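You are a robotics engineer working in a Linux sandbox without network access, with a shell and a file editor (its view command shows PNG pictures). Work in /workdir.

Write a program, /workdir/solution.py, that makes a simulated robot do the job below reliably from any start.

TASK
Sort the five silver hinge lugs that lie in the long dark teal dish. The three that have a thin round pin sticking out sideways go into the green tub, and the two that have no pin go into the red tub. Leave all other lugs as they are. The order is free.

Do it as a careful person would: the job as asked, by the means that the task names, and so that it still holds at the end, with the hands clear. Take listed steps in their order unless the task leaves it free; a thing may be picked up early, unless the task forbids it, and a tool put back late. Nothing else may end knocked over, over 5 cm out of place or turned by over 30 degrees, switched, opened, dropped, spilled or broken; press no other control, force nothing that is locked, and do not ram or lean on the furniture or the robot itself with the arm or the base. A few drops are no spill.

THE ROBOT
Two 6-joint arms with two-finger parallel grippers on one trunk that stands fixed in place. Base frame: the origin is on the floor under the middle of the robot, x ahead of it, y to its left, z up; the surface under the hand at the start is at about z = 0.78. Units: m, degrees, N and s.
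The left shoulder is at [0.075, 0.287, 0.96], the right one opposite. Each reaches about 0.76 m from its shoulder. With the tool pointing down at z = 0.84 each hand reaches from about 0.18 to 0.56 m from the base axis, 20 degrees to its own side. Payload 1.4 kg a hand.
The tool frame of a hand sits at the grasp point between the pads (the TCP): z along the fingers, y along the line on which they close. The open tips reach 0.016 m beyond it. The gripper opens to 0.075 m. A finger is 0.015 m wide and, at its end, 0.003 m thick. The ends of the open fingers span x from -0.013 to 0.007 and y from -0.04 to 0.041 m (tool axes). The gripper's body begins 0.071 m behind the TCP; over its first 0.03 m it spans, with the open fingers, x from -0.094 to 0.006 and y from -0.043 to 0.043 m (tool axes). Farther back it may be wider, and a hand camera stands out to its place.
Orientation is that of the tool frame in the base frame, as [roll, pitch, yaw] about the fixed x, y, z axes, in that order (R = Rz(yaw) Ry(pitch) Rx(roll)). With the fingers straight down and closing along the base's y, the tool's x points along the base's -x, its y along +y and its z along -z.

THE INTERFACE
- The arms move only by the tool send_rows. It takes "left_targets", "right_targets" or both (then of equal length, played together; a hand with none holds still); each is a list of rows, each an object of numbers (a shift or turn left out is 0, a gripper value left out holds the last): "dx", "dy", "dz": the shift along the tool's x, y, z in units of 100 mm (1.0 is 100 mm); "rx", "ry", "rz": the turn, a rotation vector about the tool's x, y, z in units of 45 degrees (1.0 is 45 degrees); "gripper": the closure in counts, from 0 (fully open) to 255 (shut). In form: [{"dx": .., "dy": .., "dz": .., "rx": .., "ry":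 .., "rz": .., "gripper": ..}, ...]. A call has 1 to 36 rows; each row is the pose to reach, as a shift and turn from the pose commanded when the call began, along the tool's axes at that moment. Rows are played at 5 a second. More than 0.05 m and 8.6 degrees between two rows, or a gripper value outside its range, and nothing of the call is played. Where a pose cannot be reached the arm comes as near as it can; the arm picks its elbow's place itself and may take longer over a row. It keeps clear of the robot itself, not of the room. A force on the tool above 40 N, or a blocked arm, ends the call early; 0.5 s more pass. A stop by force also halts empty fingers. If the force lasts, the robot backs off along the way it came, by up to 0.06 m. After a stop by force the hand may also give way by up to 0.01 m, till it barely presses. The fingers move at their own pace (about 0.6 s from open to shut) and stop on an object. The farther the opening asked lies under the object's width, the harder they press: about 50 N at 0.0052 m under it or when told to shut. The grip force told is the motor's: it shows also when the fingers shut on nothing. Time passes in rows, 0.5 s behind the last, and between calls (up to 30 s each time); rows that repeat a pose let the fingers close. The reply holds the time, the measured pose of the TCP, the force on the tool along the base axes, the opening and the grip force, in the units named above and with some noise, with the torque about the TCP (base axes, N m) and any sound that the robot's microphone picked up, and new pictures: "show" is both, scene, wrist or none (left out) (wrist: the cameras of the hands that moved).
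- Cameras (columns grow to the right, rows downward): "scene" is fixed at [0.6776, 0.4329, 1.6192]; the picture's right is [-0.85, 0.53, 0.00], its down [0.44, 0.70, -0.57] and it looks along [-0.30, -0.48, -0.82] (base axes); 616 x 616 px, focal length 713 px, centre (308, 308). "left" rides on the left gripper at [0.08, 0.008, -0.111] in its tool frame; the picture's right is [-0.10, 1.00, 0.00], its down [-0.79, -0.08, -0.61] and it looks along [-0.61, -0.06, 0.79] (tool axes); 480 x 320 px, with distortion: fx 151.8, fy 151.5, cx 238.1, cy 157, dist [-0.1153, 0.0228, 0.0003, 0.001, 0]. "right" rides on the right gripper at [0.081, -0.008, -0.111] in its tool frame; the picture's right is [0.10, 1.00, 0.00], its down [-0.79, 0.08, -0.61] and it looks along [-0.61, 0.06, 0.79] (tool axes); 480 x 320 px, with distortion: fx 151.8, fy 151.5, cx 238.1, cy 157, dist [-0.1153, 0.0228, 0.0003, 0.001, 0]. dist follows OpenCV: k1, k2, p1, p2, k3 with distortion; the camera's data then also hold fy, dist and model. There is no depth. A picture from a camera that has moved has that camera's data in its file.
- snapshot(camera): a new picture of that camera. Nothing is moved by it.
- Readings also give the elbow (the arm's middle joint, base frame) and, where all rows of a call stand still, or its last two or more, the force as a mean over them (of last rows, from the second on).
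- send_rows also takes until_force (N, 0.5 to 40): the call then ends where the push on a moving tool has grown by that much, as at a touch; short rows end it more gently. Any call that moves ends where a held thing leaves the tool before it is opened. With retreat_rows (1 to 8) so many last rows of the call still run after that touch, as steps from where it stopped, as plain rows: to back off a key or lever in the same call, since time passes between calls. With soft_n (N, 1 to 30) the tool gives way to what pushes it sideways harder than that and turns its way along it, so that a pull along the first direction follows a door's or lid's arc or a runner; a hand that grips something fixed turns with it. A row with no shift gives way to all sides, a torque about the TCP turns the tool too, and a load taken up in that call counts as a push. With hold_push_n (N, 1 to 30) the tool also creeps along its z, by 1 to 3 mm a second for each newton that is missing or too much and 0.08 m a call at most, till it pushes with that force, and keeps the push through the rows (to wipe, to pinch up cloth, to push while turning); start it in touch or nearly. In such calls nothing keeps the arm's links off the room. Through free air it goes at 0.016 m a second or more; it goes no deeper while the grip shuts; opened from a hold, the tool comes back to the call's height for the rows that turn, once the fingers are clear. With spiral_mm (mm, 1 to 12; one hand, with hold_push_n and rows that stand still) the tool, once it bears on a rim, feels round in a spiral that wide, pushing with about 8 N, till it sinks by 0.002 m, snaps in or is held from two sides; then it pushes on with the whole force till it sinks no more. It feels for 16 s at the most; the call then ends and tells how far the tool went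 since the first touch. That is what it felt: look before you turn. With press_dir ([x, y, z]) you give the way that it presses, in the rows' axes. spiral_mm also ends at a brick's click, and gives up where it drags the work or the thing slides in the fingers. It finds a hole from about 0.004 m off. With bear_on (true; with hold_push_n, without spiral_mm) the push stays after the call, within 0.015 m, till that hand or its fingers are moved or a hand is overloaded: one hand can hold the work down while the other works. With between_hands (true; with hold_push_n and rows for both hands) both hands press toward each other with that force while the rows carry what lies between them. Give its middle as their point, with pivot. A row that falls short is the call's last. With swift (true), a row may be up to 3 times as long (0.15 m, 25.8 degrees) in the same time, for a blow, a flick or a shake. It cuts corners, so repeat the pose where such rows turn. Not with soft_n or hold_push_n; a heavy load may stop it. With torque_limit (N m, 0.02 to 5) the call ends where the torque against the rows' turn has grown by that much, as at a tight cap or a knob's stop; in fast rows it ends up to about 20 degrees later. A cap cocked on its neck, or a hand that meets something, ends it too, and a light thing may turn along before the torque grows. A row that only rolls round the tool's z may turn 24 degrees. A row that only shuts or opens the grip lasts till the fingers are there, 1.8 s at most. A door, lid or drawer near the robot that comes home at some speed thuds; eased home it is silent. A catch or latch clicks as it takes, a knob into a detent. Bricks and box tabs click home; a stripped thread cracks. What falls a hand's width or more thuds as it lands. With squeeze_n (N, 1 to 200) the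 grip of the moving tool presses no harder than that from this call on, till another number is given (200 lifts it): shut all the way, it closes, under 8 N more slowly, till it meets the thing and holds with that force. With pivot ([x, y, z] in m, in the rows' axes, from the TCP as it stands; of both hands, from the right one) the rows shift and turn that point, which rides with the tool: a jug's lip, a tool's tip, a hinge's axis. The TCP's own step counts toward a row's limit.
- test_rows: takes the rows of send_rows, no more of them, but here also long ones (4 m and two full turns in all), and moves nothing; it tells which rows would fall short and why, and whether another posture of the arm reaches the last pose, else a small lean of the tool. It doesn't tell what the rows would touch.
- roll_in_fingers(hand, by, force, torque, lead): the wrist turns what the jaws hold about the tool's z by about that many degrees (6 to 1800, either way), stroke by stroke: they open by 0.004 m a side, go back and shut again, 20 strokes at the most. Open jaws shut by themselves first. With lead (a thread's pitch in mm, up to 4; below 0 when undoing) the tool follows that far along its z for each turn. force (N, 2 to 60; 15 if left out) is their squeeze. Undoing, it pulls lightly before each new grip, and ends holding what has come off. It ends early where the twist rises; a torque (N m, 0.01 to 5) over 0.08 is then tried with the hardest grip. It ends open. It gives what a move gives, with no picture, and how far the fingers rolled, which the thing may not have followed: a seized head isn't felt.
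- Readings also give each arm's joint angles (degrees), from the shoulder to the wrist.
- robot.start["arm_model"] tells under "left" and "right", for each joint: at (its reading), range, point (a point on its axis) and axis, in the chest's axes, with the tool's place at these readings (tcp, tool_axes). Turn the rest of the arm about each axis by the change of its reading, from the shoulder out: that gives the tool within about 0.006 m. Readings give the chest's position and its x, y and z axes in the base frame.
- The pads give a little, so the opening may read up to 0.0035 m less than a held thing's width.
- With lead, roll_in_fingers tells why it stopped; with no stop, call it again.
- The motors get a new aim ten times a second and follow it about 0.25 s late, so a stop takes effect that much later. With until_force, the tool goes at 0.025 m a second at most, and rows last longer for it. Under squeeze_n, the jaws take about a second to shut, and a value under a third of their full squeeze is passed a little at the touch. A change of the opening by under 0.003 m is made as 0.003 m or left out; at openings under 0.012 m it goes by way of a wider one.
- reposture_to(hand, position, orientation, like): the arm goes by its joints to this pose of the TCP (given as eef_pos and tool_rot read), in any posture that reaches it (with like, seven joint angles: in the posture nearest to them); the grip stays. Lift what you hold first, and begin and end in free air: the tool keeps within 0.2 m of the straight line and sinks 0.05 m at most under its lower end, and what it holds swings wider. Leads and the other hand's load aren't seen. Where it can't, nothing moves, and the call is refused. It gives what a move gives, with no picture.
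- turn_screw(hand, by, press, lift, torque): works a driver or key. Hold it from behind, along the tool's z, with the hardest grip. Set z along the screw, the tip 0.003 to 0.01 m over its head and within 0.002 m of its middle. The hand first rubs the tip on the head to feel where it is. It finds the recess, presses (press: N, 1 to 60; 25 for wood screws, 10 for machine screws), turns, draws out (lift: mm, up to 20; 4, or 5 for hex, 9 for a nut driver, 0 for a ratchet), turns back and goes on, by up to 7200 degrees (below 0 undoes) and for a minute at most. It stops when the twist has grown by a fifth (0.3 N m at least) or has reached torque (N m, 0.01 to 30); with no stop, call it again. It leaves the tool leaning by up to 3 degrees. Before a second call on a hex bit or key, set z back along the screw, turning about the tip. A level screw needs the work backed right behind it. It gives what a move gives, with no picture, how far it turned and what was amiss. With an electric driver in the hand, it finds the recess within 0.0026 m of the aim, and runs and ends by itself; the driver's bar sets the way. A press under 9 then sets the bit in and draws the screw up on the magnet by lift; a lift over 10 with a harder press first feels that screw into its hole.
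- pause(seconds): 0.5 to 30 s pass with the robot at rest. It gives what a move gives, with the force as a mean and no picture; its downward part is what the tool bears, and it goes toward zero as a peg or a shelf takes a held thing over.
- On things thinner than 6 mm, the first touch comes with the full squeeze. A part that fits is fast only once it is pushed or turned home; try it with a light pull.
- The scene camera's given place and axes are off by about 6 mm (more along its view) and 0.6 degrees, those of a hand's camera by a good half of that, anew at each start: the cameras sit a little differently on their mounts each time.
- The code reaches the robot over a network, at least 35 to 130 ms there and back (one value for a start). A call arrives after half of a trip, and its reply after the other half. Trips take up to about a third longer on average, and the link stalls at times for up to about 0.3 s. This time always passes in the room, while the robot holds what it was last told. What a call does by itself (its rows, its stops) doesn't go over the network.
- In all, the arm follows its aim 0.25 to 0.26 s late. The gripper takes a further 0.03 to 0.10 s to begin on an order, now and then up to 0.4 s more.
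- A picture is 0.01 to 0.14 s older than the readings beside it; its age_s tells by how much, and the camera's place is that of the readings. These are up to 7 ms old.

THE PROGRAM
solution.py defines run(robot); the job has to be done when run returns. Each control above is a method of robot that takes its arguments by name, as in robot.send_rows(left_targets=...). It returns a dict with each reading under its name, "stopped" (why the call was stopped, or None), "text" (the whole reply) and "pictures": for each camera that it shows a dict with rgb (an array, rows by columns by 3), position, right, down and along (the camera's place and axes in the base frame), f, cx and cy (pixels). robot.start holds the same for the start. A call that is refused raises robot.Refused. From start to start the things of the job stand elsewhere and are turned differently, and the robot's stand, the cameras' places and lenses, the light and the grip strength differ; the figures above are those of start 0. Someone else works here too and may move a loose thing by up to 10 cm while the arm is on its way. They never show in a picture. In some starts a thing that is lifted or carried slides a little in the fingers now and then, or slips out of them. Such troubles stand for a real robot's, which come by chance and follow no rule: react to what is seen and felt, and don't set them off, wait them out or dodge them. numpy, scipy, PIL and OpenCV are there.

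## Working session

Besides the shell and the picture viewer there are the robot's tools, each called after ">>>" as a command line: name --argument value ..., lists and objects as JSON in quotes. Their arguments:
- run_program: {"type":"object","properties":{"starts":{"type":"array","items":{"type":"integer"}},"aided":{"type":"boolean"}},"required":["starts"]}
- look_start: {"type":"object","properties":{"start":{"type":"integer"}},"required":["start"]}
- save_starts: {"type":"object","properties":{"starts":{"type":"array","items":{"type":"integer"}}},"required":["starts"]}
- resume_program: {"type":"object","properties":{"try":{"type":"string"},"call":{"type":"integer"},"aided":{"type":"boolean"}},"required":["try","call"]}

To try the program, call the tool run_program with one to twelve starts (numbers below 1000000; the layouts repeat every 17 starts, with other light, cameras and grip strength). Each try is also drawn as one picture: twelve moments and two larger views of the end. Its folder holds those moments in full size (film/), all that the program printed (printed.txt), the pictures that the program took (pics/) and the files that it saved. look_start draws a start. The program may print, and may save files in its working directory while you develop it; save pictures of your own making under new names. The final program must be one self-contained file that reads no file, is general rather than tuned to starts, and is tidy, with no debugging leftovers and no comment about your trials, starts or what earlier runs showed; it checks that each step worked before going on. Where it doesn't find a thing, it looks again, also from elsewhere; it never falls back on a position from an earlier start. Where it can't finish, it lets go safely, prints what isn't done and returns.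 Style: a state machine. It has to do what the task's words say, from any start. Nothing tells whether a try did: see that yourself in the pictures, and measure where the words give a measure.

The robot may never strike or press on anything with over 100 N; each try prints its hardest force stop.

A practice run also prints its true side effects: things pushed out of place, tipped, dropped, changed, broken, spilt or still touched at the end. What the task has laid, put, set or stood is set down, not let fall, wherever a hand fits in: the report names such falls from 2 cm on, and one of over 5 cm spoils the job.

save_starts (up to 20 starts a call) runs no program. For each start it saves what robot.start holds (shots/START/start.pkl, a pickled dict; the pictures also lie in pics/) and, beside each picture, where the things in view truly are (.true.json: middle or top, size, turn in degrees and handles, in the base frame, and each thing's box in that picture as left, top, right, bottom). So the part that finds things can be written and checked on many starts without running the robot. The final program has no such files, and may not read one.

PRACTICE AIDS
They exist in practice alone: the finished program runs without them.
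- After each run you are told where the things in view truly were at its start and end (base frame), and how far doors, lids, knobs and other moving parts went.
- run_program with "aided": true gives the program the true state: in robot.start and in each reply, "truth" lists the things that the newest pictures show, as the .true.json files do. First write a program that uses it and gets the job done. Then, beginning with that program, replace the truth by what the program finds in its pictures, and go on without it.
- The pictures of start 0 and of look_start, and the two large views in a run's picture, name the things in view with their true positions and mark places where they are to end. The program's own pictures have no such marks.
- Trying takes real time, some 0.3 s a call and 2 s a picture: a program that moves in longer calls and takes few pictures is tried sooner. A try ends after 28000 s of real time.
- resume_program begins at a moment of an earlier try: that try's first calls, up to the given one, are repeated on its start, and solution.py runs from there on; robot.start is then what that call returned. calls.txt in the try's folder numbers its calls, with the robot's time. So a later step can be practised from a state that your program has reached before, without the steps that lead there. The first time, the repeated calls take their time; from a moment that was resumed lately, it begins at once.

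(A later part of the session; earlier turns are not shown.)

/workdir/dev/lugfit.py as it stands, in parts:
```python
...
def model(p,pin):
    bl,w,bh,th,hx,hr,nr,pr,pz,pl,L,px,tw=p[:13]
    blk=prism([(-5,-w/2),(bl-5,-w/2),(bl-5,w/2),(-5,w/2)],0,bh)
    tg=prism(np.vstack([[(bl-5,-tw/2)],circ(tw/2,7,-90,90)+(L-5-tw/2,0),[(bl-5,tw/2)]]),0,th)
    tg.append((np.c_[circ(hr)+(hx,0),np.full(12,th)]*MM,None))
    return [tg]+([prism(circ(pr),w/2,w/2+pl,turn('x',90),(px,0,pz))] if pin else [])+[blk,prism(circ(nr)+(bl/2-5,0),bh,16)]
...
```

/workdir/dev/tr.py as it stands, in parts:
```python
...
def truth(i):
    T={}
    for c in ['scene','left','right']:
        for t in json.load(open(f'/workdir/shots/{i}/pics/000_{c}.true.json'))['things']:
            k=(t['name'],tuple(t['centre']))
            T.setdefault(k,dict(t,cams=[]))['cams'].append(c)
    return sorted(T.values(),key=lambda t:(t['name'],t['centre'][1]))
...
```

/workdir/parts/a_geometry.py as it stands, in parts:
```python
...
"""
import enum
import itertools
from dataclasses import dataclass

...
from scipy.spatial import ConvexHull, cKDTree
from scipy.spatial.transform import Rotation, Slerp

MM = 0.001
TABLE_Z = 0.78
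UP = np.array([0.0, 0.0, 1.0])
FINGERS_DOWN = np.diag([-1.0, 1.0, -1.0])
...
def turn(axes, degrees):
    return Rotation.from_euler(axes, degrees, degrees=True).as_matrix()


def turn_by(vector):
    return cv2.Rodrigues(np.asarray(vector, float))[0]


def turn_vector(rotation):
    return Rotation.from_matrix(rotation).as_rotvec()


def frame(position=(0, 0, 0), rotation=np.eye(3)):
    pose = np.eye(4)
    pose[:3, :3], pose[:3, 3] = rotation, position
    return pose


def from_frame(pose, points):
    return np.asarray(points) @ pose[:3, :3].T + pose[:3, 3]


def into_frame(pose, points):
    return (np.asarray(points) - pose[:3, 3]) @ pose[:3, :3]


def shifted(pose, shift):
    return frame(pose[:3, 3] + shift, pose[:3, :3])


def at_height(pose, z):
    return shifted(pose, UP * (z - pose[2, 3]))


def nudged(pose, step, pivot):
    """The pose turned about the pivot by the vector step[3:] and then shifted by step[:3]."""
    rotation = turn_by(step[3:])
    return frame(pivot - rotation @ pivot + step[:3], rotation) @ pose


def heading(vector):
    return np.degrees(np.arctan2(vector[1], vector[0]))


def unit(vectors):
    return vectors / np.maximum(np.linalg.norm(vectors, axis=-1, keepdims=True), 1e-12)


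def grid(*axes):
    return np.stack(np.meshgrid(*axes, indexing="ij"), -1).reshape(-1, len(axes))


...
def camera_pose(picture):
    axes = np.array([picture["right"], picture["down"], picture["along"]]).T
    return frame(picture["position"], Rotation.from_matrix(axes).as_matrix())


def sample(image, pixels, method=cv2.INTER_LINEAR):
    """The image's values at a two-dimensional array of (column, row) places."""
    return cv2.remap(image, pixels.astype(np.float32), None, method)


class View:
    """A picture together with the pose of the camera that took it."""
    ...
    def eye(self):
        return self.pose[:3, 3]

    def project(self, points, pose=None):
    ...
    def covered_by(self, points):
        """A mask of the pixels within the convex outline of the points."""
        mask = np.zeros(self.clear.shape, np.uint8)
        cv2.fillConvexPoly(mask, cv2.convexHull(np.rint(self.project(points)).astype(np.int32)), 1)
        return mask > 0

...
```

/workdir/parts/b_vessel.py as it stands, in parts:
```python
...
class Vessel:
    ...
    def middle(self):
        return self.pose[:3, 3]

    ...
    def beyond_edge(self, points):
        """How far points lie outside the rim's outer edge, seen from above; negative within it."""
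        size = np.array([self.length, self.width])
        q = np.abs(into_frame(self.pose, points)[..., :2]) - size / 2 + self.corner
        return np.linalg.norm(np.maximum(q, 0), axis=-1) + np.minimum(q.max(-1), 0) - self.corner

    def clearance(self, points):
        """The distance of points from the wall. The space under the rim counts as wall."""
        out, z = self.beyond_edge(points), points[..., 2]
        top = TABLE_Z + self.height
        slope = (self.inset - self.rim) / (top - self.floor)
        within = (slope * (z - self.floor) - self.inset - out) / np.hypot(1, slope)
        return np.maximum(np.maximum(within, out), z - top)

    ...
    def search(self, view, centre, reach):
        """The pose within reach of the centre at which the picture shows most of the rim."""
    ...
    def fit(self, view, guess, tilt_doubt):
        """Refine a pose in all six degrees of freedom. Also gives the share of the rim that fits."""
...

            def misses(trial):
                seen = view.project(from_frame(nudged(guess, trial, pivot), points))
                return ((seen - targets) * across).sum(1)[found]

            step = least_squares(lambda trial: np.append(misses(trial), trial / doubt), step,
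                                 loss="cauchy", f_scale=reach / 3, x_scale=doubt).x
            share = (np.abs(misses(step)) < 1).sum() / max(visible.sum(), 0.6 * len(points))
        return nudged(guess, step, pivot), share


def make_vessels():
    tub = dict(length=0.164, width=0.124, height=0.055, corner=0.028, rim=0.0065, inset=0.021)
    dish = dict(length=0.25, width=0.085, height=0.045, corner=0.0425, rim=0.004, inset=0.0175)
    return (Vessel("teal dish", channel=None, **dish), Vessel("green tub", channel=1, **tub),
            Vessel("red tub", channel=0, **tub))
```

```bash
cd /workdir; cat > parts/d_hand.py <<'E'
# ------------------------------------------------------------------------------------------- hands

class Setback(Exception):
    """A step did not work out; the message tells what was seen or felt."""


WIDE_OPEN = 0.075
# Sections of a finger in the tool frame: z, the x of its sloping back, and its thickness in front.
FINGER = np.array([(16, -6, 3), (-10, -35, 7), (-50, -79, 24), (-71, -94, 25)]) * MM
FINGER_FRONT = 7 * MM
FINGER_CORNER = np.array([FINGER_FRONT, 0, FINGER[0, 0]])


def finger_section(z, opening, side):
    back, thickness = (np.interp(-z, -FINGER[:, 0], FINGER[:, k]) for k in (1, 2))
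    xs = np.linspace(FINGER_FRONT, back, 4)
    ys = opening / 2 + np.append(np.zeros(4), np.linspace(thickness, max(thickness / 2, 3 * MM), 4))
    return np.column_stack([np.tile(xs, 2), side * ys, np.full(8, z)])


def hand_points(opening):
    """Points on the fingers, the gripper's body and its camera, in the tool frame."""
    fingers = [finger_section(z, opening, side)
               for z in np.linspace(FINGER[0, 0], FINGER[-1, 0], 25) for side in (-1, 1)]
    body = grid(np.linspace(-0.094, 0.006, 6), np.linspace(-0.045, 0.045, 5), [-0.071])
    camera = grid(*[np.linspace(-0.02, 0.02, 3)] * 3) + (0.08, 0, -0.111)
    return np.vstack(fingers + [body, camera])


def finger_outlines(opening):
    """The fingers' edges as the hand's camera sees them: points, tangents and outward directions."""
    edges = []
    for side in (-1, 1):
        for points, outward in FINGER_EDGES:
            points = (np.array(points) * MM + (0, opening / 2, 0)) * (1, side, 1)
            outward = np.tile(np.multiply(outward, (1, side, 1)), (len(points), 1))
            edges.append((points, unit(np.gradient(points, axis=0)), outward))
    return [np.vstack(column) for column in zip(*edges)]


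FINGER_EDGES = [
    (np.linspace((7, 3.3, 11), (7, 6.7, -8), 5), (0, 1, 0)),
    (np.linspace((7, 9.1, -16), (7, 21.7, -46), 6), (0, 1, 0)),
    (np.linspace((-8, 0, 11), (-33.3, 0, -25), 8), (0, -1, 0)),
    (np.linspace((7, 0.8, 14.2), (7, 1.2, 14.2), 3), (0, 0, 1)),
]


class Chain:
    """The kinematics of an arm."""

    def __init__(self, model, chest):
        self.moving = np.linalg.norm(model["axis"], axis=1) > 0.5
        self.home = np.radians(model["at"])[self.moving]
        self.limits = np.radians(np.array(model["range"])[self.moving] + (2, -2)).T
        self.pivots = from_frame(chest, model["point"])[self.moving]
        self.axes = unit(np.array(model["axis"])[self.moving]) @ chest[:3, :3].T
        axes = Rotation.from_matrix(np.transpose(model["tool_axes"])).as_matrix()
        self.tool = chest @ frame(model["tcp"], axes)

    def forward(self, joints):
        """The tool's pose, and how its position and its turn change with each joint."""
        pose, axes, pivots = np.eye(4), [], []
        for axis, pivot, angle in zip(self.axes, self.pivots, joints - self.home):
            axes.append(pose[:3, :3] @ axis)
            pivots.append(from_frame(pose, pivot))
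            rotation = turn_by(axis * angle)
            pose = pose @ frame(pivot - rotation @ pivot, rotation)
        pose = pose @ self.tool
        return pose, np.cross(axes, pose[:3, 3] - pivots).T, np.transpose(axes)

    def inverse(self, goal):
        """Joint angles that reach the goal, or None."""
        joints, lever, last = self.limits.mean(0), 0.2, np.inf
        for _ in range(40):
            pose, shift, spin = self.forward(joints)
            miss = np.append(goal[:3, 3] - pose[:3, 3], lever * turn_vector(goal[:3, :3] @ pose[:3, :3].T))
            size = np.linalg.norm(miss)
            if size < 0.3 * MM:
                return joints
            if abs(last - size) < 0.01 * size:
                break
            slopes, last = np.vstack([shift, lever * spin]), size
            change = np.linalg.solve(slopes.T @ slopes + (0.05 * size + 1e-5) * np.eye(6), slopes.T @ miss)
            joints = np.clip(joints + change * min(1, 0.5 / np.abs(change).max()), *self.limits)
        return None


class Hand:
    """An arm with its gripper and camera. Its poses are true ones, as far as pictures have told."""

    def __init__(self, robot, side):
        self.robot, self.side, self.reply = robot, side, robot.start
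        chest = frame(robot.start["chest position"], np.transpose(robot.start["chest axes"]))
        self.chain = Chain(robot.start["arm_model"][side], chest)
        self.shoulder = self.chain.pivots[0]
        self.commanded = self.reading
        self.error = np.eye(4)  # the true pose of the tool in the frame of the read one
        self.mount = None  # the pose of the camera in the tool frame
        self.aligned = False  # whether the error has been measured yet

    @property
    def reading(self):
        return frame(self.reply[f"{self.side}_eef_pos"], turn("xyz", self.reply[f"{self.side}_tool_rot"]))

    @property
    def pose(self):
        return self.reading @ self.error

    @property
    def opening(self):
        return self.reply[f"{self.side}_width"]

    @property
    def holds(self):
        return 1.2 * MM < self.opening < 32 * MM and self.reply[f"{self.side}_finger_force"] > 5

    def bearing(self, point):
        return heading(point - self.shoulder)

    def joints_for(self, pose):
        return self.chain.inverse(pose @ np.linalg.inv(self.error))

    def reaches(self, *poses):
        """Whether all poses can be reached, with some reach to spare."""
        return all(self.joints_for(shifted(pose, spare * unit(pose[:3, 3] - self.shoulder))) is not None
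                   for spare in (8 * MM, 0) for pose in poses)

    def play(self, poses, opening=None):
        """Command a series of poses, as the motors count them."""
        for first in range(0, len(poses), 36):
            batch, rows = poses[first:first + 36], []
            for pose in batch:
                change = np.linalg.inv(self.commanded) @ pose
                values = np.append(change[:3, 3] / 0.1, np.degrees(turn_vector(change[:3, :3])) / 45)
                rows.append(dict(zip(("dx", "dy", "dz", "rx", "ry", "rz"), values.tolist())))
            if opening is not None:
                rows[0]["gripper"] = float(np.clip(255 * (1 - opening / WIDE_OPEN), 0, 255))
            self.reply = self.robot.send_rows(**{f"{self.side}_targets": rows})
            self.commanded = batch[-1]
            short = "out of reach" in self.reply["text"]
            if self.reply["stopped"] or short:
                self.commanded = self.reading
            if self.reply["stopped"]:
                raise Setback(self.reply["stopped"])
            if np.linalg.norm(self.reading[:3, 3] - batch[-1][:3, 3]) > 30 * MM:
                raise Setback(f"the {self.side} hand fell short of its aim")

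    def grip(self, opening):
        self.play([self.commanded], opening)

    def travel(self, goal, opening=None, stride=25 * MM):
        """Go to the goal in a straight line, turning the way that the joints would."""
        start, end = self.commanded, goal @ np.linalg.inv(self.error)
        first = np.radians(self.reply[f"{self.side}_joint angles"])[self.chain.moving]
        last = self.chain.inverse(end)
        if last is None:
            raise Setback(f"the {self.side} hand cannot reach {goal[:3, 3].round(3)}")
        shares = np.linspace(0, 1, 21)
        turns = Rotation.from_matrix([start[:3, :3]] + [
            self.chain.forward(first + s * (last - first))[0][:3, :3] for s in shares[1:]])
        if np.degrees((turns[0].inv() * turns).magnitude().max()) < 80:
            shares, turns = shares[[0, -1]], turns[[0, -1]]
        rate = np.degrees((turns[:-1].inv() * turns[1:]).magnitude() / np.diff(shares)).max()
        way = end[:3, 3] - start[:3, 3]
        count = int(max(np.linalg.norm(way) / stride, rate / 7.5)) + 1
        path = Slerp(shares, turns)
        self.play([frame(start[:3, 3] + s * way, path(s).as_matrix())
                   for s in np.linspace(0, 1, count + 1)[1:]], opening)

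    def step(self, goal, stride=10 * MM):
        """Move by just the difference to a near goal, which keeps up the lead that friction needs."""
        end, now = goal @ np.linalg.inv(self.error), self.reading
        change = np.append(end[:3, 3] - now[:3, 3], turn_vector(end[:3, :3] @ now[:3, :3].T))
        count = int(max(np.linalg.norm(change[:3]) / stride, np.linalg.norm(change[3:]) / 0.1)) + 1
        self.play([nudged(self.commanded, change * k / count, self.commanded[:3, 3])
                   for k in range(1, count + 1)])

    def miss(self, goal):
        """The way that is left from the fingertips to their place in the goal pose."""
        return from_frame(goal, FINGER_CORNER) - from_frame(self.pose, FINGER_CORNER)

    def centre_over(self, goal, tolerance):
        """Work the hand sideways till it is straight over the goal."""
        for _ in range(5):
            if np.linalg.norm(self.miss(goal)[:2]) < tolerance:
                break
            self.step(shifted(self.pose, self.miss(goal) * (1, 1, 0)))

    def rise(self, z):
        """Go straight up till the tool is at least about that high."""
        for _ in range(2):
            if self.pose[2, 3] < z - 5 * MM:
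                self.step(at_height(self.pose, z), stride=15 * MM)

    def look(self):
        picture = self.robot.snapshot(camera=self.side)
        self.reply = {**self.reply, **picture}
        picture = picture["pictures"][self.side]
        if self.mount is None:
            self.mount = np.linalg.inv(self.reading) @ camera_pose(picture)
        view = View(picture, self.mount)
        hidden = view.covered_by(grid([-0.094, 0.01], np.linspace(-0.065, 0.065, 5), [-0.062, -0.13]))
        for side, k in itertools.product((-1, 1), range(len(FINGER) - 1)):
            hidden |= view.covered_by(np.vstack([finger_section(z, self.opening, side) for z in FINGER[k:k + 2, 0]]))
        view.clear = ~ndimage.binary_dilation(hidden, iterations=2)
        view.pose = self.pose @ self.mount
        return view

    def calibrate(self):
        """Find how the camera sits on the hand from the outline of the open fingers."""
        view = self.look()
        view.pose = given = self.mount
        image = cv2.GaussianBlur(view.rgb, (0, 0), 0.7).max(2)
        points, tangents, outward = finger_outlines(self.opening)
        across = view.across(points, tangents)
        across *= np.sign(((view.project(points + MM * outward) - view.project(points)) * across).sum(1))[:, None]
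        shifts = grid(*[np.arange(-10, 11) * MM] * 3)
        pixels = view.project(points - shifts[:, None])
        contrast = np.log((sample(image, pixels + across) + 12) / (sample(image, pixels - across) + 12))
        step = np.append(shifts[np.clip(contrast, 0, 0.3).sum(1).argmax()], np.zeros(3))
        doubt = np.array([12 * MM] * 3 + [0.012] * 3)
        offsets = np.arange(-2, 2.01, 0.125)
        for _ in range(2):
            pixels = view.project(points, nudged(given, step, view.eye))
            probes = pixels[:, None] + offsets[:, None] * across[:, None]
            rise = (sample(image, probes + across[:, None], cv2.INTER_CUBIC)
                    - sample(image, probes - across[:, None], cv2.INTER_CUBIC))
            targets, found = pixels + offsets[rise.argmax(1), None] * across, rise.max(1) > 6

            def misses(trial):
                return ((view.project(points, nudged(given, trial, view.eye)) - targets) * across).sum(1)[found]

            step = least_squares(lambda trial: np.append(misses(trial), trial / doubt), step,
                                 loss="cauchy", f_scale=0.5, x_scale=doubt).x
        fits = (np.abs(misses(step)) < 1).sum() > 0.7 * len(points)
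        if fits:
            self.mount = nudged(given, step, view.eye)
        return fits


E
sed -i 's/import Rotation$/import Rotation, Slerp/' parts/a_geometry.py
```

```text
(no output)
```

```bash
cd /workdir; cat > parts/e_plan.py <<'E'
# ---------------------------------------------------------------------------------------- planning

TRAVEL_Z = TABLE_Z + 0.105  # the tool's height when it moves over the vessels
HOVER_Z = TABLE_Z + 0.088
RELEASE_GAP = 4 * MM


@dataclass
class Plan:
    hand: Hand
    pose: np.ndarray  # of the tool, down at the lug
    opening: float
    held: np.ndarray  # the pose of the lug in the tool frame
    tilt: float  # of the tool, with the lug lying as it did


def tool_turn(yaw, tilt, lean=0.0):
    """The fingers point down, tilted away from the camera and leaning along their closing line."""
    return turn("yxz", (-tilt, lean, yaw)) @ FINGERS_DOWN


def wrapped(degrees):
    return (degrees + 180) % 360 - 180


class Obstacles:
    def __init__(self, vessels, lugs):
        self.vessels = vessels
        self.tree = cKDTree(np.vstack([lug.points for lug in lugs])) if lugs else None

    def from_walls(self, points):
        return min(vessel.clearance(points).min() for vessel in self.vessels)

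    def from_lugs(self, points, enough):
        if self.tree is None:
            return enough
        return min(self.tree.query(points, distance_upper_bound=enough)[0].min(), enough)


def pinch(points):
    """Where closing fingers meet points given in the tool frame, and a mark for that hold."""
    x, y, z = points.T
    back = np.interp(-z, -FINGER[:, 0], FINGER[:, 1])
    depth = np.minimum.reduce([FINGER[0, 0] - z, FINGER_FRONT - x, 0.67 * (x - back)])
    between = depth > 0
    if between.sum() < 20:
        return 0.0, 0.0, -np.inf
    low, high = y[between].min(), y[between].max()
    sides = between & (y < low + 0.7 * MM), between & (y > high - 0.7 * MM)
    bite = min(depth[side].max() for side in sides)
    flat = sum(min(side.sum() / 25, 1) for side in sides)
    skew = cKDTree(points[sides[0], ::2]).query(points[sides[1], ::2])[0].min() / max(high - low, MM)
    return low, high, min(bite / MM, 4) + 2 * flat - 4 * skew


def pinches(lug, hand):
    """Ways to pinch the lug as (mark, yaw, tilt, the fingertips' place, width), the best first."""
    points, block = lug.points, from_frame(lug.pose, lug.shape.block_middle)
    floor = lug.vessel.floor if lug.vessel else TABLE_Z
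    squarest = heading(lug.pose[:3, np.abs(lug.pose[2, :2]).argmin()])
    found = []
    for yaw, tilt, lift in itertools.product(squarest + np.arange(0, 360, 15), (3, 10, 17, 24, 31), (1.5, 4.5)):
        twist = abs(wrapped(yaw - hand.bearing(block)))
        if twist > 115:
            continue
        rotation, ahead = tool_turn(yaw, tilt), turn("z", yaw)[:, 0]
        base = np.append(block[:2], max(floor, block[2] - 8 * MM) + lift * MM)
        corners = [base + ahead * (shift + tilt / 8 - 6) * MM for shift in np.arange(-10, 11, 2)]
        holds = np.array([pinch((points - corner) @ rotation + FINGER_CORNER) for corner in corners])
        for k in range(1, len(corners) - 1):
            near = holds[k - 1:k + 2]
            low, high = near[:, 0].min(), near[:, 1].max()
            mark = near[:, 2].min() - abs(k - 5) / 4 - abs(tilt - 20) / 20 - (twist / 80) ** 2 - (high - low) / (8 * MM)
            if np.isfinite(mark):
                found.append((mark, yaw, tilt, corners[k] + rotation[:, 1] * (low + high) / 2, high - low))
    return sorted(found, key=lambda way: -way[0])


def grasp_plans(lug, hand, obstacles, shunned):
    """Grasps that the hand reaches, the best first. Those like a shunned pose come late."""
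    rated = []
    for mark, yaw, tilt, corner, width in pinches(lug, hand)[:400]:
        level = tool_turn(yaw, tilt)
        held = np.linalg.inv(frame(corner - level @ FINGER_CORNER, level)) @ lug.pose
        mark -= 4 * sum(np.linalg.norm(pose[:2, 3] - corner[:2]) < 20 * MM
                        and abs(pose[:3, 1] @ level[:, 1]) > 0.94 for pose in shunned)
        for gaps in np.array([(5.5, 5.5), (3.5, 6), (6, 3.5), (2.5, 2.5)]) * MM:
            opening = width + gaps.sum()
            outline = hand_points(round(opening, 3))
            for lean in (0, -7, 7, -14, 14):
                rotation = tool_turn(yaw, tilt, lean)
                place = corner + level[:, 1] * (gaps[1] - gaps[0]) / 2 + UP * abs(rotation[2, 1]) * width / 2
                pose = frame(place - rotation @ FINGER_CORNER, rotation)
                points = from_frame(pose, outline)
                room = min(obstacles.from_walls(points), obstacles.from_lugs(points[:128], 5 * MM) - MM)
                rating = mark + (room + 2 * min(room, 0) + 0.6 * gaps.min()) / MM - (lean / 8) ** 2
                if room > -4 * MM:
                    rated.append((rating, Plan(hand, pose, opening, held, tilt)))
    for rating, plan in sorted(rated, key=lambda pair: -pair[0])[:500]:
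        if hand.reaches(at_height(plan.pose, TRAVEL_Z), plan.pose):
            plan.rating = rating
            yield plan


def placing_plan(grasp, shape, vessel, wish, obstacles):
    """How to set the held lug down in the vessel, near the wished spot; None if out of reach."""
    hand = grasp.hand
    lug_points, lug_middle = from_frame(grasp.held, shape.corners[::3]), from_frame(grasp.held, shape.middle)
    outline = hand_points(round(grasp.opening, 3))
    spots = from_frame(vessel.pose, grid(np.arange(-90, 91, 10) * MM, np.arange(-20, 21, 10) * MM, [0]))
    spots = spots[vessel.beyond_edge(spots) < -vessel.inset - 15 * MM]
    bearing = hand.bearing(wish)
    kept = wrapped(heading(-grasp.pose[:3, 0]) - bearing)
    rated = []
    for twist, tip in itertools.product([kept, *range(-110, 111, 22)], (0, 8, 16, 24, 32)):
        rotation = turn_by(turn("z", bearing)[:, 1] * np.radians(-tip)) @ tool_turn(bearing + twist, grasp.tilt)
        lowest = (np.vstack([lug_points, outline]) @ rotation[2]).min()
        for spot in spots:
            pose = at_height(frame(spot - rotation @ lug_middle, rotation), vessel.floor - lowest)
            lug, fingers = from_frame(pose, lug_points), from_frame(pose, outline)
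            walls = min(obstacles.from_walls(fingers), obstacles.from_walls(lug) + 3 * MM, 12 * MM)
            apart = obstacles.from_lugs(np.vstack([lug, fingers[:128]]), 14 * MM)
            if walls > 2 * MM and apart > 2 * MM:
                rating = (walls + apart - np.linalg.norm((spot - wish)[:2]) / 20) / MM - tip / 4 - abs(twist - kept) / 50
                rated.append((rating, pose))
    for _, pose in sorted(rated, key=lambda pair: -pair[0]):
        if hand.reaches(at_height(pose, TRAVEL_Z), pose):
            return Plan(hand, pose, grasp.opening, grasp.held, grasp.tilt)
    return None


def viewing_pose(hand, target, aside=0.0):
    """A pose from which the camera looks steeply down on the target, with nothing in its way."""
    for stand_off, tilt in itertools.product(np.arange(0.045, 0.25, 0.015), (8, 20, 32)):
        yaw = hand.bearing(target)
        eye = np.append(target[:2], TABLE_Z + 0.2) + turn("z", yaw) @ (-stand_off, aside, 0)
        rotation = tool_turn(yaw, tilt)
        pose = frame(eye - rotation @ hand.mount[:3, 3], rotation)
        if hand.reaches(pose):
            return pose
    raise Setback(f"the {hand.side} hand cannot get a view of {target[:2].round(3)}")


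E
python3 - <<'E'
import re
p='/workdir/parts/d_hand.py'; s=open(p).read()
s=s.replace('def hand_points(opening):\n    """Points on the fingers, the gripper\'s body','@functools.cache\ndef hand_points(opening):\n    """Points on the fingers from their tips up, the gripper\'s body')
s=s.replace('''        self.mount = None  # the pose of the camera in the tool frame
''','''        self.mount = np.linalg.inv(self.reading) @ camera_pose(robot.start["pictures"][side])
''')
s=s.replace('''        picture = self.robot.snapshot(camera=self.side)
        self.reply = {**self.reply, **picture}
        picture = picture["pictures"][self.side]
        if self.mount is None:
            self.mount = np.linalg.inv(self.reading) @ camera_pose(picture)
        view = View(picture, self.mount)
''','''        self.reply = {**self.reply, **self.robot.snapshot(camera=self.side)}
        view = View(self.reply["pictures"][self.side], self.mount)
''')
open(p,'w').write(s)
p='/workdir/parts/a_geometry.py'; s=open(p).read(); s=s.replace('import enum\n','import enum\nimport functools\n'); open(p,'w').write(s)
p='/workdir/parts/b_vessel.py'; s=open(p).read()
s=s.replace('''        return nudged(guess, step, pivot), share

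''','''        return nudged(guess, step, pivot), share

    def grounded(self, seen, eye):
        """The pose on the table that looks the same from the eye as a pose that was seen."""
        ray = from_frame(seen, UP * self.height) - eye
        top = eye + ray * (TABLE_Z + self.height - eye[2]) / ray[2]
        return frame(top - UP * self.height, turn("z", heading(seen[:3, 0])))

''')
open(p,'w').write(s)
E
cat > parts/f_machine.py <<'E'
# ------------------------------------------------------------------------------- the state machine

WANTED = {True: 3, False: 2}  # how many lugs have a pin, and how many have none
MOST_SETBACKS = 25


class State(enum.Enum):
    FIND_VESSELS = enum.auto()
    SURVEY = enum.auto()
    CHOOSE = enum.auto()
    APPROACH = enum.auto()
    GRASP = enum.auto()
    CARRY = enum.auto()
    SET_DOWN = enum.auto()
    VERIFY = enum.auto()
    SEARCH_TABLE = enum.auto()
    RECOVER = enum.auto()
    FINISH = enum.auto()
    DONE = enum.auto()


class Sorter:
    """Each state is the method of the same name; it returns the next state or raises a Setback."""

    def __init__(self, robot):
        self.robot = robot
        self.hands = [Hand(robot, "left"), Hand(robot, "right")]
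        self.vessels = self.dish, self.green, self.red = make_vessels()
        self.hand = None  # the one at work; the other one is parked
        self.lugs = []
        self.to_survey = []  # vessels whose contents have to be looked at afresh
        self.lug = self.target = self.grasping = self.placing = None
        self.failed_grasps = []
        self.verified = False
        self.setbacks = 0

    def run(self):
        state = State.FIND_VESSELS
        while state is not State.DONE:
            try:
                state = getattr(self, state.name.lower())()
            except (Setback, self.robot.Refused) as setback:
                print(f"{state.name}: {setback}")
                self.setbacks += 1
                state = State.RECOVER if self.setbacks < MOST_SETBACKS else State.FINISH

    # States

    def find_vessels(self):
        for hand in self.hands:
            self.park(hand)
        view = self.scene_view()
        for vessel in self.vessels:
            seen, share = vessel.fit(view, vessel.search(view, (0.5, 0), 0.36), tilt_doubt=0.6)
            if share > 0.6:
                vessel.pose = vessel.grounded(seen, view.eye)
        self.to_survey = [self.dish]
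        return State.SURVEY

    def survey(self):
        while self.to_survey:
            vessel = self.to_survey[0]
            hand = self.use(self.hand_for(vessel))
            views = []
            for aside in (-0.04, 0.04):
                hand.travel(viewing_pose(hand, vessel.middle, aside), WIDE_OPEN)
                if not hand.aligned:
                    print("calibrated", hand.calibrate(), hand.mount[:3, 3])
                views.append(self.align(vessel, follow=True))
            self.lugs = [lug for lug in self.lugs if lug.vessel is not vessel] + lugs_in(vessel, views)
            self.to_survey.remove(vessel)
        return State.CHOOSE

    def choose(self):
        misplaced = [lug for lug in self.lugs if lug.vessel is not self.tub_for(lug)]
        if not misplaced:
            return State.VERIFY
        for lug in sorted(misplaced, key=lambda lug: (not lug.shape.pinned, -lug.match)):
            tub = self.tub_for(lug)
            obstacles = self.obstacles(lug)
            for hand in sorted(self.hands, key=lambda hand: np.linalg.norm(hand.shoulder - tub.middle)):
                for grasp in itertools.islice(grasp_plans(lug, hand, obstacles, self.failed_grasps), 2):
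                    placing = placing_plan(grasp, lug.shape, tub, tub.middle, obstacles)
                    if placing:
                        self.lug, self.target, self.grasping, self.placing = lug, tub, grasp, placing
                        return State.APPROACH
        raise Setback("no way to take any of the lugs")

    def approach(self):
        plan = self.grasping
        hand = self.use(plan.hand)
        hand.travel(at_height(plan.pose, TRAVEL_Z), plan.opening)
        hand.step(at_height(plan.pose, HOVER_Z))
        self.align(self.lug.vessel)
        return State.GRASP

    def grasp(self):
        hand = self.hand
        self.lower(self.grasping.pose, self.lug.vessel, 1.2 * MM)
        hand.grip(0)
        if not hand.holds:
            self.failed_grasps.append(self.grasping.pose)
            raise Setback("the fingers shut on nothing")
        hand.rise(TRAVEL_Z)
        return State.CARRY

    def carry(self):
        hand = self.hand
        hand.travel(at_height(self.placing.pose, TRAVEL_Z))
        self.align(self.target, follow=True)
        return State.SET_DOWN

    def set_down(self):
        hand = self.hand
        self.lower(self.placing.pose, self.target, 3 * MM)
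        self.lug.pose, self.lug.vessel = hand.pose @ self.placing.held, self.target
        hand.grip(hand.opening + 2 * RELEASE_GAP)
        hand.rise(TRAVEL_Z)
        self.to_survey = [self.dish]
        return State.SURVEY

    def verify(self):
        if not self.verified:
            self.verified, self.to_survey = True, [self.red, self.green]
            return State.SURVEY
        return State.FINISH

    def recover(self):
        hand = self.hand
        hand.grip(hand.opening + 2 * RELEASE_GAP)
        hand.rise(TRAVEL_Z)
        self.scene_view()
        self.to_survey = [self.target, self.dish]
        return State.SURVEY

    def finish(self):
        self.park(self.hand)
        return State.DONE

    # Helpers

    def tub_for(self, lug):
        return self.green if lug.shape.pinned else self.red

    def obstacles(self, lug):
        return Obstacles(self.vessels, [other for other in self.lugs if other is not lug])

    def hand_for(self, vessel):
        if vessel is self.dish:
            done = sum(lug.shape.pinned and lug.vessel is self.green for lug in self.lugs)
            vessel = self.green if done < WANTED[True] else self.red
        return self.hands[int(vessel.middle[1] < (self.green.middle[1] + self.red.middle[1]) / 2)]

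    def scene_view(self):
        picture = self.robot.snapshot(camera="scene")["pictures"]["scene"]
        return View(picture, camera_pose(picture))

    def park(self, hand):
        hand.rise(TRAVEL_Z)
        hand.travel(frame((hand.shoulder[0] + 0.24, 1.1 * hand.shoulder[1], TABLE_Z + 0.2), tool_turn(0, 10)), WIDE_OPEN)

    def use(self, hand):
        if self.hand not in (None, hand):
            self.park(self.hand)
        self.hand = hand
        return hand

    def align(self, vessel, follow=False):
        """Take a picture with the hand, and correct the hand's pose by where the rim shows in it."""
        hand = self.hand
        view = hand.look()
        doubt = 1 if hand.aligned else 4
        seen, share = vessel.fit(view, vessel.pose, doubt) if hand.aligned else (None, 0)
        if share < 0.75:
            seen, share = vessel.fit(view, vessel.search(view, vessel.middle, 0.13), doubt)
        if share < 0.6:
            raise Setback(f"the rim of the {vessel.name} does not show")
        change = np.linalg.inv(vessel.pose) @ seen
        print("   align", hand.side, vessel.name, round(share, 2), (change[:3, 3] * 1e3).round(1), np.degrees(turn_vector(change[:3, :3])).round(1))
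        if hand.aligned and (np.linalg.norm(change[:2, 3]) > 20 * MM or abs(heading(change[:3, 0])) > 8):
            vessel.pose = vessel.grounded(seen, view.eye)
            print("MOVED")
            if not follow:
                raise Setback(f"the {vessel.name} has been moved")
        view.pose = vessel.pose @ np.linalg.inv(seen) @ view.pose
        hand.error = np.linalg.inv(hand.reading) @ view.pose @ np.linalg.inv(hand.mount)
        hand.aligned = True
        return view

    def lower(self, goal, vessel, tolerance):
        hand = self.hand
        hand.centre_over(goal, 3 * MM)
        hand.step(shifted(goal, UP * 20 * MM))
        hand.centre_over(goal, 2 * tolerance)
        self.align(vessel)
        hand.centre_over(goal, tolerance)
        hand.step(shifted(goal, UP * 8 * MM), stride=5 * MM)
        hand.centre_over(goal, 1.5 * tolerance)
        for _ in range(3):
            hand.step(goal, stride=5 * MM)
            if hand.miss(goal)[2] > -0.7 * MM:
                break
        print("   miss", (hand.miss(goal) * 1e3).round(1))
        self.align(vessel)
        print("   miss", (hand.miss(goal) * 1e3).round(1))


def run(robot):
    Sorter(robot).run()
E
cat > dev/harness.py <<'E'


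# ======================= development harness =======================
import pickle, time, traceback
np.set_printoptions(suppress=True, precision=4, linewidth=200)

class Rec:
    def __init__(s, robot):
        s.r = robot; s.start = robot.start; s.Refused = robot.Refused; s.log = []; s.truth = robot.start.get('truth'); s.S = None; s.state = ''
        s.add('start', {}, robot.start)
    def add(s, name, kw, r):
        q = dict(r); q['pictures'] = {k: dict(p, rgb=cv2.imencode('.png', p['rgb'], [cv2.IMWRITE_PNG_COMPRESSION, 1])[1]) for k, p in r.get('pictures', {}).items()}
        s.log.append((name, kw, q, s.state))
        if r.get('pictures') and r.get('truth'): s.truth = r['truth']
    def __getattr__(s, name):
        def f(**kw):
            r = getattr(s.r, name)(**kw); s.add(name, kw, r)
            for line in r['text'].split('\n'):
                if any(w in line for w in ('sound', 'hear', 'out of reach', 'stopped')): print('   !!', len(s.log) - 1, line[:230])
            return r
        return f

def describe(l):
    if l.vessel is None: p = l.pose
    else: p = np.linalg.inv(l.vessel.pose) @ l.pose
    return f"{'P' if l.shape.pinned else 'n'} {(p[:3,3]*1e3).round(0)} {heading(p[:3,0]):.0f} up{l.pose[2,:3].round(1)} g{l.gain:.0f} m{l.match:.2f}"

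def pack(v):
    return dict(rgb=cv2.imencode('.png', v.rgb.astype(np.uint8))[1], pose=v.pose.copy(), focal=v.focal, centre=v.centre, distortion=v.distortion, clear=np.packbits(v.clear))

def instrument(rec, S):
    rec.S = S; rec.surveys = []
    for st in State:
        n = st.name.lower()
        if hasattr(S, n):
            def wrap(f, n=n):
                def g():
                    rec.state = n; t = time.process_time(); k = len(rec.log) - 1
                    out = f()
                    note = ''
                    if n == 'choose' and out is State.APPROACH:
                        g_, p_ = S.grasping, S.placing
                        ang = lambda p: Rotation.from_matrix(p[:3, :3] @ FINGERS_DOWN).as_euler('yxz', degrees=True).round(0)
                        note = f'{describe(S.lug)} | {g_.hand.side} {g_.pose[:3,3]} {ang(g_.pose)} open {g_.opening:.4f} r{getattr(g_,"rating",0):.1f} -> {S.target.name if S.target else None} {p_.pose[:3,3]} {ang(p_.pose)}'
                    if n in ('grasp', 'carry'): note = f'width {S.hand.opening}'
                    print(f'[{n} {k}-{len(rec.log)-1} t={rec.log[-1][2].get("time")} cpu={time.process_time()-t:.1f}]', note)
                    return out
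                return g
            setattr(S, n, wrap(getattr(S, n)))

_lugs_in = lugs_in
def lugs_in(vessel, views, *a, **k):
    found = _lugs_in(vessel, views, *a, **k)
    REC.surveys.append(dict(vessel=vessel.name, pose=vessel.pose.copy(), views=[pack(v) for v in views], truth=REC.truth, call=len(REC.log) - 1, state=REC.state))
    print('   seen in', vessel.name, ' ; '.join(describe(l) for l in found))
    if USE_TRUTH and REC.truth:
        nm = {'teal dish': 'dish', 'green tub': 'good tub', 'red tub': 'scrap tub'}[vessel.name]
        t = [t for t in REC.truth if nm in t['name']][0]; yaw = t['yaw']
        if abs(wrapped(yaw - heading(vessel.pose[:3, 0]))) > 90: yaw += 180
        W = vessel.pose @ np.linalg.inv(frame(np.r_[t['centre'][:2], .78], turn('z', yaw))); out = []
        for t in REC.truth:
            if 'lug' in t['name'] and vessel.beyond_edge(from_frame(W, t['centre'])) < 0:
                sh = SHAPES['pinless' not in t['name']]
                l = Lug(sh, W @ frame(t['centre'], turn('z', t['yaw'])) @ frame((-.009, .005 * sh.pinned, -.008)), vessel, 200, 1)
                near = [f for f in found if np.linalg.norm(f.middle - l.middle) < .012]
                if near and (t['tilt'] > 5 or (near[0].shape is sh and near[0].pose[2, 2] > .98)): l = near[0]; l.shape = sh
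                out.append(l)
        return out
    return found

def run(robot):
    global REC
    REC = Rec(robot)
    try:
        S = Sorter(REC); instrument(REC, S); main(S)
    except Exception: traceback.print_exc(); print(traceback.format_exc())
    pickle.dump(REC.log, open('log.pkl', 'wb')); pickle.dump(REC.surveys, open('surveys.pkl', 'wb'))
    print(' ' * 2600); print('END setbacks', S.setbacks, [(l.shape.pinned, l.vessel.name if l.vessel else None) for l in S.lugs])

def main(S): S.run()
USE_TRUTH = False
E
cat > dev/build.sh <<'E'
#!/bin/sh
cd /workdir; cat parts/*.py > dev/main.py; cp dev/main.py solution.py
if [ "$1" != final ]; then cat dev/harness.py >> solution.py; for f in "$@"; do cat dev/$f.py >> solution.py; done; fi
python3 -m py_compile solution.py
E
chmod +x dev/build.sh; printf 'USE_TRUTH = True\nMOST_SETBACKS = 4\n' > dev/aid.py; dev/build.sh aid
cat > dev/tp.py <<'E'
import sys,pickle,time,types; sys.path.insert(0,'dev')
from main import *; from tr import truth
np.set_printoptions(suppress=True,precision=3,linewidth=200)
ang = lambda p: Rotation.from_matrix(p[:3, :3] @ FINGERS_DOWN).as_euler('yxz', degrees=True).round(0)+0
def world(i):
    rb=types.SimpleNamespace(start=pickle.load(open(f'shots/{i}/start.pkl','rb')),Refused=KeyError); S=Sorter(rb); T=truth(i)
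    for ves,nm in zip(S.vessels,('dish','good tub','scrap tub')):
        t=[t for t in T if nm in t['name']][0]; ves.pose=frame(np.r_[t['centre'][:2],.78],turn('z',t['yaw']))
    S.lugs=[Lug(SHAPES[k%2==0],S.dish.pose@frame((k*.042-.009,0,.004)),S.dish) for k in range(-2,3)]
    return S
if __name__=='__main__':
  for i in map(int,sys.argv[1:]):
    S=world(i)
    for l in S.lugs:
        t=time.time(); h=S.hands[not l.shape.pinned]; ob=S.obstacles(l); tub=S.tub_for(l); g=next(grasp_plans(l,h,ob,[]),None); t1=time.time()
        if g is None: print(i,l.pose[:3,3],'none'); continue
        p=placing_plan(g,l.shape,tub,tub.middle,ob)
        print(i,l.pose[:2,3],ang(g.pose),((from_frame(g.pose,FINGER_CORNER)-l.pose[:3,3])*1e3).round(1),round(g.opening,4),round(ob.from_walls(from_frame(g.pose,hand_points(g.opening)))*1e3,1),'->',p and (ang(p.pose),into_frame(tub.pose,p.pose[:3,3])),round(t1-t,1),round(time.time()-t1,1))
        if p: l.pose=p.pose@p.held; l.vessel=tub
E
export OMP_NUM_THREADS=1 OPENBLAS_NUM_THREADS=1; python3 dev/tp.py 0 13 2 7
```

```text
0 [0.39  0.093] [-24.   7.   0.] [-3.   0.   5.1] 0.021 3.0 -> (array([-24.,   0.,  -3.]), array([ 0.002, -0.005,  0.026])) 1.7 0.7
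0 [0.39  0.051] [-17.   0.   0.] [-3.9  0.   4.5] 0.021 8.6 -> (array([-17.,   0.,   0.]), array([ 0.015, -0.013,  0.026])) 1.8 0.8
0 [0.39  0.009] [-17.   0.   0.] [-3.9 -0.   4.5] 0.021 8.6 -> (array([-17.,   0.,  29.]), array([0.034, 0.006, 0.026])) 1.8 0.9
0 [ 0.39  -0.033] [-17.   0.   0.] [-3.9  0.   4.5] 0.021 8.6 -> (array([-25.,   2.,   0.]), array([-0.023, -0.005,  0.027])) 1.8 1.0
0 [ 0.39  -0.075] [-17.   0.   0.] [-3.9  0.   4.5] 0.021 7.8 -> (array([-24.,   3., -37.]), array([-0.03 ,  0.005,  0.027])) 1.7 1.2
13 [0.44  0.043] [-24.   7.   0.] [-3.   0.   5.1] 0.021 3.0 -> (array([-30.,  -6.,  19.]), array([0.007, 0.004, 0.026])) 1.7 0.9
13 [0.44  0.001] [-17.   0.   0.] [-3.9 -0.   4.5] 0.021 8.6 -> (array([-17.,   0.,   0.]), array([ 0.011, -0.005,  0.026])) 1.9 0.7
13 [ 0.44  -0.041] [-17.   0.   0.] [-3.9  0.   4.5] 0.021 8.6 -> (array([-23.,   6., -69.]), array([ 0.043, -0.003,  0.028])) 1.8 0.9
13 [ 0.44  -0.083] [-17.   0.   0.] [-3.9  0.   4.5] 0.021 8.6 -> (array([-17.,   0.,  11.]), array([0.042, 0.005, 0.026])) 1.8 0.9
13 [ 0.44  -0.125] [-31.  -7.   0.] [-2.1  0.   5.1] 0.021 9.7 -> (array([-63.,   0., -25.]), array([ 0.012, -0.015,  0.052])) 1.7 1.1
2 [0.44  0.093] [-24.   7.   0.] [-3.   0.   5.1] 0.021 3.0 -> (array([-24.,   0.,  -3.]), array([ 0.012, -0.005,  0.026])) 1.7 0.7
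2 [0.44  0.051] [-17.   0.   0.] [-3.9  0.   4.5] 0.021 8.6 -> (array([-33.,   0.,  24.]), array([ 0.026, -0.008,  0.026])) 1.9 1.5
2 [0.44  0.009] [-17.   0.   0.] [-3.9 -0.   4.5] 0.021 8.6 -> (array([-29.,  11., -60.]), array([-0.029, -0.005,  0.029])) 1.8 1.1
2 [ 0.44  -0.033] [-17.   0.   0.] [-3.9  0.   4.5] 0.021 8.6 -> (array([-32.,   6.,   2.]), array([-0.015, -0.016,  0.028])) 1.8 1.5
2 [ 0.44  -0.075] [-24.   0.   0.] [-3.   0.   4.5] 0.021 9.9 -> (array([-24.,   0.,   5.]), array([ 0.043, -0.005,  0.026])) 1.7 1.1
7 [0.34  0.143] [-24.   7.   0.] [-3.   0.   5.1] 0.021 3.0 -> (array([-24.,   0.,   8.]), array([-0.001,  0.005,  0.026])) 1.7 0.7
7 [0.34  0.101] [-17.   0.  90.] [ 0.  -3.9  1.5] 0.022 10.9 -> (array([-17.,   0.,  73.]), array([ 0.003, -0.001,  0.023])) 1.8 0.8
7 [0.34  0.059] [-17.   0.   0.] [-3.9  0.   4.5] 0.021 8.6 -> (array([-17.,   0.,  30.]), array([-0.041,  0.005,  0.026])) 1.8 1.0
7 [0.34  0.017] [-17.   0.   0.] [-3.9  0.   4.5] 0.021 8.6 -> (array([-17.,   0.,  95.]), array([-0.042,  0.005,  0.026])) 1.7 1.0
7 [ 0.34  -0.025] [-17.   0.   0.] [-3.9  0.   4.5] 0.021 7.8 -> (array([-24.,   3., -36.]), array([ 0.032, -0.005,  0.027])) 1.7 1.1
```

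```bash
cd /workdir; python3 - <<'E'
p='/workdir/parts/e_plan.py'; s=open(p).read()
s=s.replace('''        lowest = (np.vstack([lug_points, outline]) @ rotation[2]).min()
''','''        lowest = (np.vstack([lug_points, outline[:128]]) @ rotation[2]).min()
        if (outline[128:] @ rotation[2]).min() < lowest:
            continue
''')
open(p,'w').write(s)
E
dev/build.sh aid; python3 dev/tp.py 13 | tail -1
```

```text
13 [ 0.44  -0.125] [-31.  -7.   0.] [-2.1  0.   5.1] 0.021 9.7 -> (array([-31.,   0.,  -3.]), array([ 0.016, -0.019,  0.026])) 1.7 1.0
```

>>> run_program --starts '[0]' --aided true

```text
start 0: the program ran to its end; ended at 225 s after 174 calls; force stops 0; side effects: none; picture: runs/005_start0/film.png
truly, at the start (base frame, m): hinge lug middle [0.385, 0.084, 0.792], turned -90.0 degrees; good tub middle [0.563, 0.168, 0.807], turned 178.0 degrees; hinge lug middle [0.385, 0.0, 0.792], turned -90.0 degrees; hinge lug middle [0.385, -0.084, 0.792], turned -90.0 degrees; pinless hinge lug middle [0.39, 0.042, 0.792], turned -90.0 degrees; scrap tub middle [0.581, -0.136, 0.807], turned -103.0 degrees; pinless hinge lug middle [0.39, -0.042, 0.792], turned -90.0 degrees; dark teal weighing dish middle [0.39, 0.0, 0.802], turned -90.0 degrees
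truly, at the end (base frame, m): hinge lug middle [0.559, 0.167, 0.792], turned -92.0 degrees; good tub middle [0.563, 0.168, 0.807], turned 178.0 degrees; hinge lug middle [0.599, 0.164, 0.792], turned -92.0 degrees; hinge lug middle [0.53, 0.157, 0.792], turned -61.0 degrees; pinless hinge lug middle [0.581, -0.134, 0.792], turned -96.0 degrees; scrap tub middle [0.581, -0.136, 0.807], turned -103.0 degrees; pinless hinge lug middle [0.558, -0.158, 0.792], turned -95.0 degrees; hinge lug middle [0.438, 0.461, 0.808], turned 158.0 degrees; hinge lug middle [0.444, 0.464, 0.802], turned 34.0 degrees; hinge lug middle [0.462, 0.463, 0.814], turned 107.0 degrees; hinge lug middle [0.447, 0.453, 0.781], turned -154.0 degrees; hinge lug middle [0.43, 0.476, 0.781], turned 114.0 degrees; hinge lug middle [0.482, 0.437, 0.806], turned -125.0 degrees; hinge lug middle [0.482, 0.435, 0.796], turned 138.0 degrees; hinge lug middle [0.469, 0.451, 0.793], turned -81.0 degrees; hinge lug middle [0.496, 0.443, 0.795], turned 113.0 degrees
truly, parts that move: count key slides from 0 (shut) to 5 (open) mm: -0 at the start, -0 to -0 on the way, -0 at the end; reset key slides from 0 (shut) to 5 (open) mm: -0 at the start, -0 to -0 on the way, -0 at the end
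                                                                                                                                                                                                                                                                                                                                                                                                                                                                                                                                                                                                                                                                                                                                                                                                                                                                                                                                                                                                                                                                                                                                                                                                                                                                                                                                                                                                                                                                                                                                                                                                                                                                                                                                                                                                                                                                                                                                                                                                                                                                                                                                                                                                                                                                                                                                                                                                                                                                            
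END setbacks 0 [(False, 'red tub'), (False, 'red tub'), (True, 'green tub'), (True, 'green tub'), (True, 'green tub')]
```

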